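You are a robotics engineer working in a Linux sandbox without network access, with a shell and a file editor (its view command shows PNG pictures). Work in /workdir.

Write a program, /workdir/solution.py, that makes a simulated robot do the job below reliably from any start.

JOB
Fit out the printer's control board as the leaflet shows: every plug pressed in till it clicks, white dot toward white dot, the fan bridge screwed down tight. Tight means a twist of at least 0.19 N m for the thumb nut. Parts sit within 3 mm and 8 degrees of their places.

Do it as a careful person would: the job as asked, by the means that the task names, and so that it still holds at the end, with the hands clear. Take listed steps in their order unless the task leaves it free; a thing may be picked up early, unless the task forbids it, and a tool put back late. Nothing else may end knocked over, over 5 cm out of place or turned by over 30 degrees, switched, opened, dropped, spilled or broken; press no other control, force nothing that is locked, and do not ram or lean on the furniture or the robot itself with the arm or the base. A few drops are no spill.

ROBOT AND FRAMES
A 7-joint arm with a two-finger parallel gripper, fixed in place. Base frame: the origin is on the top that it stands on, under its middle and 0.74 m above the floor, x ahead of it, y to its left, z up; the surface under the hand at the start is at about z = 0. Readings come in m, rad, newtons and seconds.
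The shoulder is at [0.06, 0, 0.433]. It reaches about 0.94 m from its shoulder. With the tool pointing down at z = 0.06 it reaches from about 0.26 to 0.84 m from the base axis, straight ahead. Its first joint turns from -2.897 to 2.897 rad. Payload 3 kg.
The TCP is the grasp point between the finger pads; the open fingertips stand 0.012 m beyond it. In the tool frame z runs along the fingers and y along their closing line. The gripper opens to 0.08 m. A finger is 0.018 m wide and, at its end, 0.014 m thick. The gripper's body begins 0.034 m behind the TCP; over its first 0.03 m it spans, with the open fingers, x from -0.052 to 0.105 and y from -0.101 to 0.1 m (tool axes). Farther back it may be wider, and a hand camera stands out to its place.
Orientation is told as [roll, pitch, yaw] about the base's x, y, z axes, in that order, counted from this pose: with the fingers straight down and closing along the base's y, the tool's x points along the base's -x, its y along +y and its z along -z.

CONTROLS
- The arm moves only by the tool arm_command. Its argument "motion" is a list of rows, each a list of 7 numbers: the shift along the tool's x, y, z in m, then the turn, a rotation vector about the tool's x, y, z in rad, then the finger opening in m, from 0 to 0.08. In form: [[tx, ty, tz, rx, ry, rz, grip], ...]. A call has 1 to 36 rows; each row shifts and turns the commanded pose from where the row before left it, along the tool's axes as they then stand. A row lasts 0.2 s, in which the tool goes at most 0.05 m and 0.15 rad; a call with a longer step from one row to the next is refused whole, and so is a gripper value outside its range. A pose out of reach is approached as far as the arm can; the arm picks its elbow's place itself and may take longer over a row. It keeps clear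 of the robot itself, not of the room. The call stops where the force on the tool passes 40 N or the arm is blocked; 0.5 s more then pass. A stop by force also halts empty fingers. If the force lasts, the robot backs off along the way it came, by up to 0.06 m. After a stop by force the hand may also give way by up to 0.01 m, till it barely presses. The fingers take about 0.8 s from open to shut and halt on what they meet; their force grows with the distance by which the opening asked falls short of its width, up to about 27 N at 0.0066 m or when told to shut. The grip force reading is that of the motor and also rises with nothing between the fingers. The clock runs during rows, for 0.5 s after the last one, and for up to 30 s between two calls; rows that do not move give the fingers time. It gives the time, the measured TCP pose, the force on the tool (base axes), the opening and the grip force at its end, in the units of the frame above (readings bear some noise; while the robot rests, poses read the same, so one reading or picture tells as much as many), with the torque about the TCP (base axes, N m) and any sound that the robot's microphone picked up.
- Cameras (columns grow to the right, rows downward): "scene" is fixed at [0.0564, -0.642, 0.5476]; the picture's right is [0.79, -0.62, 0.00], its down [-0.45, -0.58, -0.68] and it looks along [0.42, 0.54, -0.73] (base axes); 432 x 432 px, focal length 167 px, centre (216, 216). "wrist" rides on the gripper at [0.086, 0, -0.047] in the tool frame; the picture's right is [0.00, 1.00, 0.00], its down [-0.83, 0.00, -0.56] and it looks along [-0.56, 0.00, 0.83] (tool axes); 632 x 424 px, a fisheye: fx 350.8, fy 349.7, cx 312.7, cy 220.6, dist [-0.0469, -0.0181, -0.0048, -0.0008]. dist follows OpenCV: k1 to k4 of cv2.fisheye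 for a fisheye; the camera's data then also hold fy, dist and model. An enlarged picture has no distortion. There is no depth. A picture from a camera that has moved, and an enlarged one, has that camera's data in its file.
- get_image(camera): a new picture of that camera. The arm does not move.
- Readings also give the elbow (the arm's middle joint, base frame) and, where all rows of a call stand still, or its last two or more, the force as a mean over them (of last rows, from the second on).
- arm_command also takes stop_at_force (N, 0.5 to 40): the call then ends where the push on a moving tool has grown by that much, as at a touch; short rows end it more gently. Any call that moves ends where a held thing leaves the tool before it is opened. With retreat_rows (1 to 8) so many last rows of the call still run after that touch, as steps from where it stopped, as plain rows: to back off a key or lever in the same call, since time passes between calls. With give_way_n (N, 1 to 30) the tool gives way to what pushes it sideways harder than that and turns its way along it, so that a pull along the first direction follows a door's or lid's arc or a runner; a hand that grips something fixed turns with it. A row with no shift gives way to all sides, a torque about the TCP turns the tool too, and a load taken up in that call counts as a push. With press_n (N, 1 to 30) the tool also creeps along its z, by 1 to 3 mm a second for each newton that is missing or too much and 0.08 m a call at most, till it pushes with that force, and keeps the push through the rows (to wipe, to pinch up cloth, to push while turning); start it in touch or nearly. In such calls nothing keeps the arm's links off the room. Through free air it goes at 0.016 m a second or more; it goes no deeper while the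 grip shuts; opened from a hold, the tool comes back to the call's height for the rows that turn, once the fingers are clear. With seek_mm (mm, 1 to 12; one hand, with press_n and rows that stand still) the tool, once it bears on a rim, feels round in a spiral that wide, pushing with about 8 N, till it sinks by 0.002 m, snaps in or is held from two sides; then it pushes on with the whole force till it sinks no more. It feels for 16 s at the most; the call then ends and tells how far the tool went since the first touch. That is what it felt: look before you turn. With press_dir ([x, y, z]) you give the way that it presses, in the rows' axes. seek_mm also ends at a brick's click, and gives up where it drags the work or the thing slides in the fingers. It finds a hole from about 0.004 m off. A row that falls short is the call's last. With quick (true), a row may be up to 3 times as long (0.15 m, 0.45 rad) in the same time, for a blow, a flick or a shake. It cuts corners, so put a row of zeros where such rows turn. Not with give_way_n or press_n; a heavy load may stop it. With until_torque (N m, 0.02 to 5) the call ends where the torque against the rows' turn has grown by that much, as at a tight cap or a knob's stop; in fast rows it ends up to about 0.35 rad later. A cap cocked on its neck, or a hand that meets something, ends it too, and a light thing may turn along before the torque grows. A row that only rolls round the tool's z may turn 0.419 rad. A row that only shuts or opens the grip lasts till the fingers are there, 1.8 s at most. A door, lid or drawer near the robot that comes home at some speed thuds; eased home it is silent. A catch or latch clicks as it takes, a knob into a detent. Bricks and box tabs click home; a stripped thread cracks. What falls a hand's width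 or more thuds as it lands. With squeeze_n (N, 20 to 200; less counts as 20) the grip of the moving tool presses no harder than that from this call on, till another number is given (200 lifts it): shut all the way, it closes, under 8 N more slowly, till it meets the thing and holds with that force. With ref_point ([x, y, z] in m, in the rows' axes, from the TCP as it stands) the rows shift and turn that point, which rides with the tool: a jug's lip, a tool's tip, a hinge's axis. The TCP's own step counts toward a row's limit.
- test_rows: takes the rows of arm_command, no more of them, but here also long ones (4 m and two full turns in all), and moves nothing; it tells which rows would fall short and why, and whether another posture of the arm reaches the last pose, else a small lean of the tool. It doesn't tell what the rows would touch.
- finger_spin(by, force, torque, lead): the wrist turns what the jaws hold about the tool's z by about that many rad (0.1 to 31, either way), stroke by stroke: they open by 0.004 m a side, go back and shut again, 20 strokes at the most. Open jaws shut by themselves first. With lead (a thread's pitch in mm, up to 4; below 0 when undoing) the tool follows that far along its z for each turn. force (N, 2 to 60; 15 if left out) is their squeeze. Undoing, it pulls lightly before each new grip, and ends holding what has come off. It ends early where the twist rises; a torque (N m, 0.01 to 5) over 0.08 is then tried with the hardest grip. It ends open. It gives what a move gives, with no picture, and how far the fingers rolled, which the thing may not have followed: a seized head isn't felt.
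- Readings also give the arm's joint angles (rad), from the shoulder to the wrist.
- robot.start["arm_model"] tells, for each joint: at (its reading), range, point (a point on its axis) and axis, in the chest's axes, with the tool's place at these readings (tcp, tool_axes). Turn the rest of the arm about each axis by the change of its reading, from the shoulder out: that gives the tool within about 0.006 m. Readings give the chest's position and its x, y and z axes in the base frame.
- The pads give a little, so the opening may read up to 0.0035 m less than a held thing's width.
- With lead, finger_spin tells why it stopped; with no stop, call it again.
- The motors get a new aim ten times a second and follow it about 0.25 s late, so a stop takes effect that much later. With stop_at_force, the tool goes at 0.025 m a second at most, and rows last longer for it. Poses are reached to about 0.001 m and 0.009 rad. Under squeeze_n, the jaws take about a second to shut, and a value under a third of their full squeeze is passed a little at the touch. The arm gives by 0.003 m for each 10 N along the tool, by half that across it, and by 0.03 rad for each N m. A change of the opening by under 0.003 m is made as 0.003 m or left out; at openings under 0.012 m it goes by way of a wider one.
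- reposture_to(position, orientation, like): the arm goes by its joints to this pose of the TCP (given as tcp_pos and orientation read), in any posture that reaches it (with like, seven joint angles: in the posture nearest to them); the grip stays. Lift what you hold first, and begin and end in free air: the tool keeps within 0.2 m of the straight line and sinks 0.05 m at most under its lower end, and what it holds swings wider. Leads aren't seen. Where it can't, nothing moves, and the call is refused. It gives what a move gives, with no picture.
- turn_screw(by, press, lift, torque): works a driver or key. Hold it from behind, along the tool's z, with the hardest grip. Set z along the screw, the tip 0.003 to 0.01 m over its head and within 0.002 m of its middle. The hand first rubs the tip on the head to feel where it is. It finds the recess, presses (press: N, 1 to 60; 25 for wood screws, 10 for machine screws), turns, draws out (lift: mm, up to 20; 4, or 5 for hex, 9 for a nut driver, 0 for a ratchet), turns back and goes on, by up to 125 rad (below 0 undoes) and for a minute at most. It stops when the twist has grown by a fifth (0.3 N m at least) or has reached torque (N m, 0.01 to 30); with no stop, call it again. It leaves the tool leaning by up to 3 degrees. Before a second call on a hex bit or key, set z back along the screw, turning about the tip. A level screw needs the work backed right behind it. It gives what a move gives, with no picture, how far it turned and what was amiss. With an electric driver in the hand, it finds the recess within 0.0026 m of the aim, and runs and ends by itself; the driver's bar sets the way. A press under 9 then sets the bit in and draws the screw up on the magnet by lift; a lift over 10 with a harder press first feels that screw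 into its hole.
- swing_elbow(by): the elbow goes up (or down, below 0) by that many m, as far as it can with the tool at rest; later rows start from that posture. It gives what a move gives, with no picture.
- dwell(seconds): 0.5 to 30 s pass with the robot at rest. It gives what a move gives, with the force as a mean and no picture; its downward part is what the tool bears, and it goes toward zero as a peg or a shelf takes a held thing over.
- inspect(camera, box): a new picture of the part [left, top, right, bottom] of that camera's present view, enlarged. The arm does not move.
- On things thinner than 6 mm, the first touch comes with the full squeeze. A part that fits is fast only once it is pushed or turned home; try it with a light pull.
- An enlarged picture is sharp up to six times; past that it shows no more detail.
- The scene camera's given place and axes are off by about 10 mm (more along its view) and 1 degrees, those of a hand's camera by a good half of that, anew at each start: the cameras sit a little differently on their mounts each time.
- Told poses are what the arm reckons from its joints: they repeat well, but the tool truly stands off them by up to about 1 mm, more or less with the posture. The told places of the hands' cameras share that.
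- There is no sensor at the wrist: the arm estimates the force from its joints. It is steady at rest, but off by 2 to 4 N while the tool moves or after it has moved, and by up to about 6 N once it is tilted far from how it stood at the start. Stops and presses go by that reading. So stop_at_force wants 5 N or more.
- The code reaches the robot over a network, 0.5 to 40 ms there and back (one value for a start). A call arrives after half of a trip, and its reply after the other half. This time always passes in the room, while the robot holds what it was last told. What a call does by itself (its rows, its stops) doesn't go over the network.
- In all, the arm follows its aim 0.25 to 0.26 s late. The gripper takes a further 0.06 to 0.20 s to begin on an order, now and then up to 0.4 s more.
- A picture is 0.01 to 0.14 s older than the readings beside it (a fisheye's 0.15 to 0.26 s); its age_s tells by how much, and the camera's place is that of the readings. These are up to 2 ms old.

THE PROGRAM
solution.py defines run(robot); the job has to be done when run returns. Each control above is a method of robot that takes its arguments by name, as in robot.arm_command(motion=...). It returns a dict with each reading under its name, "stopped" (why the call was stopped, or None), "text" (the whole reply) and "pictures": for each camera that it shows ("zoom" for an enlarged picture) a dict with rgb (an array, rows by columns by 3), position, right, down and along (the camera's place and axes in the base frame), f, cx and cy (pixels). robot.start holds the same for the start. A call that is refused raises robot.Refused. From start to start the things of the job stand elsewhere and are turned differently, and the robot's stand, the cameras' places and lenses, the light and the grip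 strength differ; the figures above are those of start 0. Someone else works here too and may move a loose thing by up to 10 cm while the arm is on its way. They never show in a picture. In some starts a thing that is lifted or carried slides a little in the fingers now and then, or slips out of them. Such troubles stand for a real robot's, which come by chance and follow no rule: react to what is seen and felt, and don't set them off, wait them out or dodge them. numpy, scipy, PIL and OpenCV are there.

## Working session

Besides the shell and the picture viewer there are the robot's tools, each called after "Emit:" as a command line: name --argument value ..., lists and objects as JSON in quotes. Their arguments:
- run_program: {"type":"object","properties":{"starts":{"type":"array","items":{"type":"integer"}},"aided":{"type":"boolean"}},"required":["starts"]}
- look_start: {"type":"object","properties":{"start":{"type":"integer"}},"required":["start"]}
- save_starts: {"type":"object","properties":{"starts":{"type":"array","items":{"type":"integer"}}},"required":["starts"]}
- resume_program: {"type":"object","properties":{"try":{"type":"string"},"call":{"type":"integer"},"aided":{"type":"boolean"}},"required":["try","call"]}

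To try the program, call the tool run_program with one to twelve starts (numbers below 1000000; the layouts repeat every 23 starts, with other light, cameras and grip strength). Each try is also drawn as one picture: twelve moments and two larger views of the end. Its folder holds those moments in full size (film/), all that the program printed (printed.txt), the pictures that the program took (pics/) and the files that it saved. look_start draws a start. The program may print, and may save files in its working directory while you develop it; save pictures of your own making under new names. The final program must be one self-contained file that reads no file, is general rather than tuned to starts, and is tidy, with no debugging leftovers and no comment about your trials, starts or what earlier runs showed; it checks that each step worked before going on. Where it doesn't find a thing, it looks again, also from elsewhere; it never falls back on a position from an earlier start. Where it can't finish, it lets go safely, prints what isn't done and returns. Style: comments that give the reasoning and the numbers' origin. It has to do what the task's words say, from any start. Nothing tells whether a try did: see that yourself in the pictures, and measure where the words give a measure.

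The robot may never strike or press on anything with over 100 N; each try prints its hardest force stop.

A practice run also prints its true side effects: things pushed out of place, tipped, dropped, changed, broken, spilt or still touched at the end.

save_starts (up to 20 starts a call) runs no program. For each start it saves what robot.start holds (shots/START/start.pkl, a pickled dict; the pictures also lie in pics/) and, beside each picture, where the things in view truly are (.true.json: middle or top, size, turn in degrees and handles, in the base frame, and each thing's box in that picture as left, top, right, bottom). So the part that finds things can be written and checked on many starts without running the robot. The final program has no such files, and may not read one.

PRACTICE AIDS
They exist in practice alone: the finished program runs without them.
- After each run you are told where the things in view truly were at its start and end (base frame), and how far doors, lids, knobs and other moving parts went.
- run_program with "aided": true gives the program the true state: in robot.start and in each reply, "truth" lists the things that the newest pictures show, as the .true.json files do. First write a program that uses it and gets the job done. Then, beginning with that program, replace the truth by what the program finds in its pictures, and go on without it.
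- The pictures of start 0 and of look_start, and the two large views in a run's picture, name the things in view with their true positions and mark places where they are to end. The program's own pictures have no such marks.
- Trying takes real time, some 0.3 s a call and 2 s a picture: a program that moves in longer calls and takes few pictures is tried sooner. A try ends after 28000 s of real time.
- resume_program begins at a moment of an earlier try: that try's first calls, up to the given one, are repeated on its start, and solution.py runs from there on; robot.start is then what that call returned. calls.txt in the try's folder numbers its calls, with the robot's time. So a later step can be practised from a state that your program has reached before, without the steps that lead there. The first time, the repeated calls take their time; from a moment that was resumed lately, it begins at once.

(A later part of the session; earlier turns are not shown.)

```bash
cd /workdir; ls; wc -l src/*.py
```

```text
dev
pics
runs
shots
solution.py
src
start0
   193 src/p1_geom.py
    77 src/p2_kin.py
    73 src/p3_coll.py
   159 src/p4_things.py
   208 src/p5_view.py
   221 src/p6_find.py
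   226 src/p7_arm.py
   364 src/p8_bench.py
   232 src/p9_plan.py
   388 src/pa_job.py
  2141 total
```

```bash
cd /workdir; cat src/p1_geom.py src/p2_kin.py src/p3_coll.py src/p4_things.py
```

```text
import contextlib
import copy
import functools
import itertools
import math

import cv2
import numpy as np
from scipy.optimize import least_squares
from scipy.spatial import ConvexHull

# ----------------------------------------------------------------------------------------------
# Geometry. Lengths are in mm and poses are 4x4 matrices; metres appear only in robot calls.
# ----------------------------------------------------------------------------------------------

X, Y, Z = np.eye(3)
norm = np.linalg.norm


def unit(v):
    return v / (norm(v, axis=-1, keepdims=True) + 1e-12)


def turn(vector):
    """Rotation matrix of a rotation vector."""
    return cv2.Rodrigues(np.array(vector, float))[0]


def turn_vector(R):
    """Rotation vector of a rotation matrix (OpenCV rounds very small turns to none)."""
    if np.trace(R) > 3 - 1e-6:
        return np.array([R[2, 1] - R[1, 2], R[0, 2] - R[2, 0], R[1, 0] - R[0, 1]]) / 2
    return cv2.Rodrigues(np.array(R, float))[0].ravel()


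def about(axis, degrees):
    return turn(np.asarray(axis) * math.radians(degrees))


def pose(R=np.eye(3), p=(0, 0, 0)):
    T = np.eye(4)
    T[:3, :3], T[:3, 3] = R, p
    return T


def inverse(T):
    return pose(T[:3, :3].T, -T[:3, :3].T @ T[:3, 3])


def apply(T, points):
    return np.asarray(points, float) @ T[:3, :3].T + T[:3, 3]


def shifted(T, by):
    return pose(T[:3, :3], T[:3, 3] + by)


def nudged(T, step):
    """T shifted by step[:3] and turned about its own origin by step[3:], in the base's axes."""
    return pose(turn(step[3:]) @ T[:3, :3], T[:3, 3] + step[:3])


def step_between(A, B):
    """The step that nudges A to B."""
    return np.r_[B[:3, 3] - A[:3, 3], turn_vector(B[:3, :3] @ A[:3, :3].T)]


def apart(A, B):
    """Distance (mm) and angle (degrees) between two poses."""
    step = step_between(A, B)
    return norm(step[:3]), math.degrees(norm(step[3:]))


def heading(v):
    return math.degrees(math.atan2(v[1], v[0]))


def level(T, z=0.0):
    """T set upright at the height z."""
    return pose(swing(T[:3, 2], Z) @ T[:3, :3], (*T[:2, 3], z))


def angle_between(a, b):
    return math.degrees(math.acos(np.clip(unit(a) @ unit(b), -1, 1)))


def swing(a, b):
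    """The smallest rotation that takes direction a to direction b."""
    axis = np.cross(a, b)
    if norm(axis) < 1e-9:
        axis = np.cross(a, np.eye(3)[np.argmin(abs(a))])
    return about(unit(axis), angle_between(a, b))


def outline(w, d, x=0.0, y=0.0, corner=0.0, key=0.0):
    """A w by d rectangle round (x, y); its corners cut by `corner`, the +x +y one by `key`."""
    points = []
    for sx, sy in ((1, 1), (-1, 1), (-1, -1), (1, -1)):
        cut = key if key and sx == sy == 1 else corner
        points.append((x + sx * (w / 2 - cut), y + sy * d / 2))
        if cut:
            points.append((x + sx * w / 2, y + sy * (d / 2 - cut)))
    return np.array(points)


def circle(r, x=0.0, y=0.0, sides=24):
    a = np.arange(sides) * 2 * math.pi / sides
    return np.c_[x + r * np.cos(a), y + r * np.sin(a)]


def rounded(w, d, r):
    """A w by d rectangle with corners of radius r."""
    quarter = circle(r, w / 2 - r, d / 2 - r, 16)[:5]
    return np.vstack([quarter * signs for signs in itertools.product((-1, 1), repeat=2)])


def stack(*layers):
    """Corners of the convex solid spanned by (outline, height) layers."""
    return np.vstack([np.c_[xy, np.full(len(xy), z)] for xy, z in layers])


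def prism(xy, z0, z1):
    return stack((xy, z0), (xy, z1))


def block(w, d, z0, z1, x=0.0, y=0.0, bevel=0.0):
    """A box, with all its edges bevelled if asked."""
    if not bevel:
        return prism(outline(w, d, x, y), z0, z1)
    end, side = outline(w - 2 * bevel, d - 2 * bevel, x, y), outline(w, d, x, y, bevel)
    return stack((end, z0), (side, z0 + bevel), (side, z1 - bevel), (end, z1))


class Shape:
    """A thing made of (colour, corners) convex solids, with sample points along their edges.

    `fillers` are solids that hide and colour like the rest, but whose edges aren't looked for.
    """

    def __init__(self, solids, spacing=1.2, fillers=()):
        edged, solids = sum(len(corners) for _, corners in solids), [*solids, *fillers]
        self.colours = [colour for colour, _ in solids]
        self.corners = np.vstack([corners for _, corners in solids])
        self.spans, self.first_face, planes, samples = [], [], [], []
        first = 0
        for _, corners in solids:
            hull = ConvexHull(corners)
            self.spans.append(slice(first, first + len(corners)))
            self.first_face.append(len(planes))
            planes += list(np.unique(hull.equations.round(5), axis=0))
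            for i, triangle in enumerate(hull.simplices):
                for k, j in enumerate(hull.neighbors[i]):
                    a, b = np.delete(triangle, k)
                    na, nb = hull.equations[i, :3], hull.equations[j, :3]
                    length = norm(corners[a] - corners[b])
                    if j > i and na @ nb < 0.9999 and length > 0.45 and first < edged:
                        n = max(1, round(length / spacing))
                        samples += [(first + a, first + b, (m + 0.5) / n, *na, *nb) for m in range(n)]
            first += len(corners)
        samples = np.array(samples)
        self.planes = np.array(planes, np.float32)
        self.ends, self.share = samples[:, :2].astype(int), samples[:, 2:3]
        a, b = self.corners[self.ends[:, 0]], self.corners[self.ends[:, 1]]
        self.points, self.tangents = a + self.share * (b - a), unit(b - a)
        self.side_a, self.side_b = samples[:, 3:6], samples[:, 6:9]
        # Facets that meet at under 25 degrees stand for a round face: only its contour shows.
        self.sharp = (self.side_a * self.side_b).sum(1) < math.cos(math.radians(25))
        self.low, self.high = self.corners.min(0), self.corners.max(0)
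        self.middle = (self.low + self.high) / 2

    def crossings(self, origins, directions):
        """Distances at which each ray enters and leaves each solid."""
        height = origins.astype(np.float32) @ self.planes[:, :3].T + self.planes[:, 3]
        rate = directions.astype(np.float32) @ self.planes[:, :3].T + np.float32(1e-9)
        t = -height / rate
        enter = np.maximum.reduceat(np.where(rate < 0, t, -np.inf), self.first_face, axis=1)
        leave = np.minimum.reduceat(np.where(rate > 0, t, np.inf), self.first_face, axis=1)
        return enter, leave

    def hides(self, points, eye):
        enter, leave = self.crossings(points, unit(eye - points))
        return (np.minimum(leave, norm(eye - points, axis=1)[:, None]) - np.maximum(enter, 0) > 0.05).any(1)

    def first_hit(self, origins, directions):
        """Index of the solid that each ray meets first, or -1."""
        enter, leave = self.crossings(origins, directions)
        enter[leave <= enter] = np.inf
        return np.where(np.isfinite(enter).any(1), enter.argmin(1), -1)

    def facing_edges(self, eye):
        sight = eye - self.points
        a, b = (sight * self.side_a).sum(1) > 0, (sight * self.side_b).sum(1) > 0
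        return np.flatnonzero(np.where(self.sharp, a | b, a ^ b))
# ----------------------------------------------------------------------------------------------
# The arm's kinematics
# ----------------------------------------------------------------------------------------------

# Link vectors of robot.start["arm_model"] with all joints turned back to zero. There the joint
# axes are z, y, z, y, z, y, z and the tool's axes are the base's.
SHOULDER = np.array([60.0, 0, 433])
UPPER_ARM = np.array([82.5, 0, 316])
FOREARM = np.array([-82.5, 0, 384])
WRIST_TO_TCP = np.array([-88.0, 0, 207])
JOINT_LOW = np.array([-2.862, -1.728, -2.862, 0.105, -2.862, -0.576, -3.648])
JOINT_HIGH = np.array([2.862, 1.728, 2.862, 3.037, 2.862, 3.124, 2.077])
FINGERS_DOWN = np.diag([-1.0, 1, -1])


def _spin(angles, i, j):
    R = np.zeros(np.shape(angles) + (3, 3))
    R[..., 3 - i - j, 3 - i - j] = 1
    R[..., i, i] = R[..., j, j] = np.cos(angles)
    R[..., j, i] = np.sin(angles)
    R[..., i, j] = -R[..., j, i]
    return R


def spin_y(angles):
    return _spin(angles, 2, 0)


def spin_z(angles):
    return _spin(angles, 0, 1)


def forward(q):
    """Tool pose, elbow and wrist for joint angles q."""
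    R = spin_z(q[0]) @ spin_y(q[1]) @ spin_z(q[2])
    elbow = SHOULDER + R @ UPPER_ARM
    R = R @ spin_y(q[3])
    wrist = elbow + R @ FOREARM
    R = R @ spin_z(q[4]) @ spin_y(q[5])
    return pose(R @ spin_z(q[6]), wrist + R @ WRIST_TO_TCP), elbow, wrist


_ROLLS = np.arange(JOINT_LOW[6] + 0.03, JOINT_HIGH[6] - 0.02, 0.04)
_UNROLL = spin_z(-_ROLLS)


def postures(T):
    """All joint postures that reach the tool pose T, in closed form for each last-joint angle."""
    R6 = T[:3, :3] @ _UNROLL
    v6 = (T[:3, 3] - SHOULDER) @ R6 - WRIST_TO_TCP      # shoulder to wrist, in link 6's axes
    upper, fore = norm(UPPER_ARM), norm(FOREARM)
    bend = ((v6 ** 2).sum(1) - upper ** 2 - fore ** 2) / (2 * upper * fore)
    stretched = math.asin(UPPER_ARM[0] / upper) - math.asin(FOREARM[0] / fore)
    q4 = stretched + np.arccos(np.clip(bend, -1, 1))
    v4 = UPPER_ARM @ spin_y(q4) + FOREARM               # the same line in the forearm's axes
    ratio = v4[:, 2] / np.hypot(v6[:, 0], v6[:, 2])
    i = np.repeat(np.flatnonzero((abs(bend) < 1) & (abs(ratio) < 1)), 2)
    if not len(i):
        return np.zeros((0, 7))
    R6, v6, q4, v4 = R6[i], v6[i], q4[i], v4[i]
    q6 = np.resize([1, -1], len(i)) * np.arccos(ratio[i]) - np.arctan2(v6[:, 0], v6[:, 2])
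    v5 = np.einsum("nij,nj->ni", spin_y(q6), v6)
    q5 = np.arctan2(0, v4[:, 0]) - np.arctan2(v5[:, 1], v5[:, 0])
    R3 = R6 @ spin_y(-q6) @ spin_z(-q5) @ spin_y(-q4)
    q = np.c_[np.arctan2(R3[:, 1, 2], R3[:, 0, 2]), np.arccos(np.clip(R3[:, 2, 2], -1, 1)),
              np.arctan2(R3[:, 2, 1], -R3[:, 2, 0]), q4, q5, q6, _ROLLS[i]]
    q = np.vstack([q, q * [1, -1, 1, 1, 1, 1, 1] + [math.pi, 0, math.pi, 0, 0, 0, 0]])
    q[:, :6] = (q[:, :6] + math.pi) % (2 * math.pi) - math.pi
    return q[((q > JOINT_LOW + 0.02) & (q < JOINT_HIGH - 0.02)).all(1)]


def strain(q):
    """How awkward a posture is: joints near their stops, the arm stretched, the elbow swung out."""
    room = np.minimum(q - JOINT_LOW, JOINT_HIGH - q)
    return (3 * (np.maximum(1 - room / 0.35, 0) ** 2).sum(-1)
            + 3 * np.maximum((1.0 - q[..., 3]) / 0.5, 0) ** 2
            + 0.5 * q[..., 2] ** 2 + 0.15 * q[..., 4] ** 2)
# ----------------------------------------------------------------------------------------------
# Clearance between the robot and the room. A box is a row: centre, axes (by columns), half
# sizes, and a padding all round.
# ----------------------------------------------------------------------------------------------

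def box(low, high, padding=0.0, T=np.eye(4)):
    low, high = np.array(low, float), np.array(high, float)
    return np.r_[apply(T, (low + high) / 2), T[:3, :3].ravel(), abs(high - low) / 2, padding]


def placed(boxes, T):
    out = boxes.copy()
    out[:, :3] = apply(T, boxes[:, :3])
    out[:, 3:12] = (T[:3, :3] @ boxes[:, 3:12].reshape(-1, 3, 3)).reshape(-1, 9)
    return out


def lowest(boxes, up):
    """How low the boxes reach, along the direction `up`."""
    reach = (abs(up @ boxes[:, 3:12].reshape(-1, 3, 3)) * boxes[:, 12:15]).sum(1) + boxes[:, 15]
    return (boxes[:, :3] @ up - reach).min()


def gap(first, second, enough=25.0):
    """The smallest gap between two sets of boxes, by separating axes; at most `enough`."""
    A, B = first[:, 3:12].reshape(-1, 3, 3), second[:, 3:12].reshape(-1, 3, 3)
    A2, B2 = A * first[:, None, 12:15], B * second[:, None, 12:15]
    rough = (abs(first[:, None, :3] - second[:, :3]) - abs(A2).sum(2)[:, None] - abs(B2).sum(2)).max(2)
    padding = first[:, None, 15] + second[:, 15]
    i, j = np.nonzero(rough - padding < enough)
    if not len(i):
        return enough
    a, b = A[i].transpose(0, 2, 1), B[j].transpose(0, 2, 1)
    between = first[i, :3] - second[j, :3]
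    crossed = np.cross(a[:, :, None], b[:, None]).reshape(-1, 9, 3) + 1e-6 * a[:, :1]
    axes = unit(np.concatenate([a, b, crossed, between[:, None] + 1e-6], 1))
    gaps = abs(axes @ between[..., None])[..., 0] - abs(axes @ np.concatenate([A2[i], B2[j]], 2)).sum(2)
    return min(enough, (gaps.max(1) - padding[i, j]).min())


# The hand in the tool frame, measured in enlarged side views of it.
TIP, FINGER_HALF = 12.3, 9.3
HAND = np.array([
    box((-21, -102, -52), (21, 102, -34), 2), box((-26, -103, -75), (26, 103, -52), 2),
    box((-32, -104, -126), (32, 104, -75), 2),
    box((-52, -17, -83), (-26, 17, -45), 2),                                # block opposite the camera
    box((-12, -13, -12), (12, 13, 12), 2, pose(about(Y, -34.3), (92, 0, -66))),   # camera
    box((26, -7, -100), (85, 7, -68), 2),                                   # its bracket
    box((-25, -85, -150), (25, 85, -120), 20), box((0, 0, -245), (0, 0, -170), 54)])

# The table; the plate that the arm stands on, which overhangs it; the arm's own trunk; its mast.
TABLE = np.array([box((-2000, -2000, -100), (2000, 2000, 0))])
STAND = np.array([box((-300, -130, 72), (147, 222, 103), 4), box((-300, -95, 0), (100, 185, 72)),
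                  box((-20, 0, 100), (60, 0, 170), 75), box((60, 0, 100), (60, 0, 440), 75),
                  box((-165, 168, 100), (-165, 168, 2000), 55)])


def fingers(opening, closed=None):
    """The fingers at this opening, or all that they sweep in closing from there to `closed`."""
    inner, outer = (opening if closed is None else closed) / 2, opening / 2
    steps = ((FINGER_HALF, 14.5, -8, TIP), (10.5, 21, -18, -8), (10.5, 27, -34, -18))
    return np.array([[0, side * (inner + outer + thick) / 2, (z0 + z1) / 2, *np.eye(3).ravel(),
                      half, (outer + thick - inner) / 2, (z1 - z0) / 2, 0]
                     for half, thick, z0, z1 in steps for side in (-1, 1)])


def forearm(q):
    """The tool pose for joint angles q, and boxes round the forearm and the wrist's cross joint."""
    T, elbow, wrist = forward(q)
    across = unit(np.cross(T[:3, 2], T[:3, 3] - wrist))
    along = unit(elbow - wrist - across * ((elbow - wrist) @ across))
    frame = pose(np.c_[np.cross(across, along), across, along], wrist)
    return T, np.array([box((0, -70, 0), (0, 70, 130), 58, frame), box((0, 0, 130), (0, 0, 390), 85, frame)])
# ----------------------------------------------------------------------------------------------
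# The things of the job. All sizes were measured by fitting these models to enlarged pictures.
# A part's frame: the middle of its underside, z up as it is fitted, its white dot toward +y.
# ----------------------------------------------------------------------------------------------

class Kind:
    """A kind of part.

    `blocks` are (w, d, z0, z1, y, axes): its bulk, and the axes along which fingers may close on
    each piece. `turns` are the turns about z that leave it the same. `lean` is how far from
    upright it may be let go on the table and still settle upright, about half its tipping angle.
    `mark` is the pose of its white dot.
    """

    def __init__(self, name, main, solids, blocks, turns=(0,), lean=0, mark=None, fillers=(), spacing=1.0):
        self.name, self.main, self.blocks, self.turns, self.lean = name, main, blocks, turns, lean
        self.mark = mark
        self.shape = Shape(solids + ([] if mark is None else [dot(mark)]), spacing, fillers)
        self.boxes = np.array([box((-w / 2, y - d / 2, z0), (w / 2, y + d / 2, z1)) for w, d, z0, z1, y, _ in blocks])
        self.height = self.shape.high[2]
        self.radius = norm(self.shape.high - self.shape.low) / 2
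        self.round = len(turns) > 2


def keyed_foot(w, d, height, key):
    side = outline(w, d, key=key)
    return stack((outline(w - 1.6, d - 1.6, key=key - 0.5), 0), (side, 0.8), (side, height))


def dot(T):
    return "white", apply(T, prism(circle(1.5, sides=12), 0, 0.1))


def driver(name, colour):
    return Kind(name, colour,
                [("black", keyed_foot(12.4, 19, 8, 3)), ("purple", block(16.5, 25, 8, 9.6, bevel=0.3)),
                 (colour, block(13.2, 13.7, 9.6, 11.7, 0, -1)),
                 *[(colour, block(1.4, 13.6, 11.7, 22.9, x, -1)) for x in (-5.75, 5.75)]],
                [(12.4, 19, 0, 8, 0, ""), (16.5, 25, 8, 9.6, 0, "xy"), (13.2, 13.7, 9.6, 22.9, -1, "xy")],
                lean=13, mark=pose(p=(5.4, 9.6, 9.6)), fillers=[(colour, block(11.5, 13.4, 11.7, 22.8, 0, -1))])


def fuse(name, colour):
    blades = [stack((outline(0.3, 3.5, 0, y), 0), (outline(1.2, 5.2, 0, y), 0.7), (outline(1.2, 5.2, 0, y), 6.7))
              for y in (-4.6, 4.6)]
    return Kind(name, colour, [(colour, block(5.3, 19, 6.7, 19, bevel=0.7)), *[("white", b) for b in blades]],
                [(1.2, 14.4, 0, 6.7, 0, ""), (5.3, 19, 6.7, 19, 0, "xy")], turns=(0, 180))


ANY_TURN = tuple(range(0, 360, 15))
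BLUE, GOLD = driver("blue driver", "blue"), driver("gold driver", "yellow")
RED, YELLOW = fuse("red fuse", "red"), fuse("yellow fuse", "yellow")
GREEN = Kind("green plug", "green",
             [("green", keyed_foot(12, 9, 7.9, 2.5)), ("green", block(15, 15, 7.9, 21.8, bevel=0.8)),
              *[("black", block(4.6, 0.1, 10.8, 16.9, x, -7.55)) for x in (-3.6, 3.6)]],
             [(12, 9, 0, 7.9, 0, ""), (15, 15, 7.9, 21.8, 0, "xy")], lean=10, mark=pose(p=(5, 5, 21.8)))
RELAY = Kind("relay", "orange",
             [("black", keyed_foot(12, 16, 5.9, 3)), ("orange", block(17, 22, 5.9, 23.8, bevel=0.8))],
             [(12, 16, 0, 5.9, 0, ""), (17, 22, 5.9, 23.8, 0, "xy")], lean=10, mark=pose(p=(5.5, 8, 23.8)))
RADIO = Kind("wireless module", "blue",
             [("black", keyed_foot(6, 19, 7.9, 2)), ("blue", block(1.6, 24, 7.9, 39.9)),
              ("white", block(2.6, 21.2, 10.2, 29.4, -2.0, bevel=0.5)), ("black", block(2.6, 20.2, 10.4, 29.4, 2.0)),
              *[("yellow", block(0.1, 1.2, 32, 38, -0.85, y)) for y in np.arange(-8.6, 4, 3)]],
             [(6, 19, 0, 7.9, 0, ""), (1.6, 24, 7.9, 39.9, 0, "y"), (6.7, 21.2, 10.2, 29.4, 0, "x")],
             mark=pose(about(Y, -90), (-0.8, 9, 36)))
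STICK = Kind("firmware stick", "teal",
             [("white", block(4.4, 12.1, 0, 12.4)),
              ("teal", stack((rounded(8.3, 18, 3), 12.4), (rounded(8.3, 18, 3), 40.4), (rounded(5.3, 15, 1.5), 42)))],
             [(4.4, 12.1, 0, 12.4, 0, ""), (8.3, 18, 12.4, 42, 0, "xy")], turns=(0, 180))
SPACER = Kind("spacer", "white",
              [("white", stack((circle(7.4), 0), (circle(8), 0.6), (circle(8), 33.4), (circle(7.4), 34))),
               ("any", prism(circle(3.3), -0.03, 34.03))], [(16, 16, 0, 34, 0, "y")], ANY_TURN, lean=12)
NUT = Kind("thumb nut", "yellow",
           [("yellow", prism(circle(12.4), 5, 14)), ("any", prism(circle(3.35), -0.03, 14.03))],
           [(14, 14, 0, 5, 0, ""), (24.6, 24.6, 5, 14, 0, "y")], ANY_TURN, lean=20,
           fillers=[("yellow", prism(circle(7), 0, 5))])
BRIDGE = Kind("fan bridge", "orange",
              [("orange", block(220, 44, 0, 4)), *[("any", prism(circle(3.45, x, 0, 12), -0.03, 4.03)) for x in (-96, 96)],
               *[("black", prism(rounded(40, 40, 3) + [x, 0], 4, 14)) for x in (-46, 0, 46)],
               *[("white", prism(circle(8.2, x, 0, 16), 14, 14.03)) for x in (-46, 0, 46)]],
              [(220, 44, 0, 4, 0, "y"), (132, 40, 4, 14, 0, "y")], turns=(0, 180), lean=20, spacing=2)
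KINDS = (BLUE, GOLD, GREEN, RED, YELLOW, RELAY, RADIO, STICK, SPACER, BRIDGE, NUT)

# The board's frame: the middle of the circuit board's top, x along it, y toward the leaflet.
BOARD_TOP = 9.8
POSTS = ((-96, 35), (96, 35))
POST_TOP = 45.4
SEAT = 1.4          # the sockets' floor
SOCKETS = [  # plug, x, y, opening w and d, height; in the leaflet's order (its steps 2 to 7)
    *[(BLUE, x, 35, 13.05, 19.6, 7.4) for x in (-64, -32, 0, 32)], (GOLD, 64, 35, 13.05, 19.6, 7.4),
    *[(GREEN, x, -40, 12.6, 9.6, 7.4) for x in (-92, -66, -40)],
    (RED, -12, -40, 1.8, 15, 6.3), (YELLOW, 10, -40, 1.8, 15, 6.3), (RELAY, 38, -40, 12.6, 16.6, 5.4),
    (RADIO, 68, -40, 6.6, 19.6, 7.4), (STICK, 94, -40, 5, 12.5, 10.5)]


def board_model():
    solids = [("pcb", block(220, 140, -1.6, 0))]
    boxes = [box((-110, -70, -6), (110, 70, 0)), box((-129, -87, -10), (129, 87, -5.7)),
             box((-105, -8, 0), (-83, 2, 8)), box((-71, 61, 0), (71, 68, 6))]
    for kind, x, y, w, d, h in SOCKETS:
        wall = 1.5 if kind is STICK else 2
        profile = ((wall, 0), (wall, h), (1, h), (0, h - 1), (0, 0))    # with the 1 mm lead-in
        solids += [("any", stack(*[(outline(w + 2 * out, d + 2 * out, x, y)[[k - 1, k]], z) for out, z in profile]))
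                   for k in range(4)]
        boxes.append(box((x - w / 2 - wall, y - d / 2 - wall, 0), (x + w / 2 + wall, y + d / 2 + wall, h)))
        if len(kind.turns) == 1:
            solids.append(dot(pose(p=(x + w / 2 + 2.7, y + d / 2 + 6.2, -0.05))))
    solids += [("any", block(12.7, 6.3, 0, 6, x, 64.5)) for x in range(-64, 65, 32)]
    solids += [("any", prism(circle(4, x, -3, 16), 0, 7.8)) for x in (-100, -88)]
    for x, y in POSTS:
        thread, tip = circle(3.05, x, y, 16), circle(2.2, x, y, 16)
        solids += [("any", prism(circle(2.8, x, y, 16), 0, 35.4)),
                   ("any", stack((thread, 35.4), (thread, 45.1), (tip, POST_TOP)))]
        boxes.append(box((x - 3, y - 3, 0), (x + 3, y + 3, POST_TOP)))
    return Shape(solids, 1.6, [("any", block(258, 174, -9.8, -5.8))]), np.array(boxes)


BOARD, BOARD_BOXES = board_model()
WALL = np.array([box((-2000, 390, 0), (2000, 900, 2000))])      # behind the leaflet, with its cable trunk
PCB, PLATE = Shape([("pcb", block(220, 140, -1.6, 0))], 50), Shape([("white", block(258, 174, -9.8, -5.8))], 50)
TERMINALS = Shape([("green", block(w + 5, d + 5, 0, h, x, y)) for kind, x, y, w, d, h in SOCKETS if kind is GREEN], 50)


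def holder_model(pockets):
    """A 6 mm tray with pockets (x, y, w, d) whose walls stand 4.5 mm high."""
    solids = [("white", block(w, d, 6, 10.5, x, y)) for x, y, w, d in pockets]
    solids.append(("white", prism(rounded(188, 128, 8), 0, 6)))
    return Shape(solids, 2.5), np.array([box(corners.min(0), corners.max(0)) for _, corners in solids])


DRIVER_HOLDER = holder_model([(x, y, 17.6, 24.2) for x in (-60, 0, 60) for y in (-35, 35)])
PLUG_HOLDER = holder_model([*[(x, 35, 17.2, 14.2) for x in (-69, -22, 25)], (70, 35, 11.2, 24.2),
                            (-69.5, -35, 6.2, 19.4), (-24, -35, 6.2, 19.4), (46, -35, 9.5, 17.2)])

# The leaflet is a card folded like a roof; its frame is the middle of its front foot.
LEAFLET_HALF, LEAFLET_RIDGE, LEAFLET_BACK = 209, np.array([0, 147, 265]), 190
LEAFLET = Shape([("white", np.array([side * LEAFLET_HALF * X + corner for side in (-1, 1)
                                     for corner in (0 * Y, LEAFLET_RIDGE, LEAFLET_BACK * Y)]))], 6)
LEAFLET_BOXES = np.array([
    box((-LEAFLET_HALF, 0, 0), (LEAFLET_HALF, 0, norm(LEAFLET_RIDGE - foot)), 6, pose(swing(Z, LEAFLET_RIDGE - foot), foot))
    for foot in np.outer(np.linspace(0, LEAFLET_BACK, 4), Y)])


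@functools.lru_cache
def finger_shape(opening):
    """The fingers as they hide things from the wrist camera (tool frame)."""
    solids = []
    for side in (-1, 1):
        y = side * (opening / 2 + 7)
        solids += [("any", block(19, 15, -7, 12.8, 0, y)),
                   ("any", stack((outline(21, 10, 0, y + side * 4), -7), (outline(23, 18, 0, y + side * 13), -34)))]
    return Shape(solids, spacing=50)


def pad_shape(opening):
    """The black finger pads, which show wider on the camera's side; a filler covers their grooved faces."""
    return Shape([("black", block(w, d, -4.75, 10.73, x, side * (opening + d) / 2))
                  for w, d, x in ((17.5, 8.35, -0.05), (0.1, 9.37, 8.75)) for side in (-1, 1)], 0.6,
                 [("any", block(18, 2, -5, 11, 0, side * (opening / 2 + 0.7))) for side in (-1, 1)])
```

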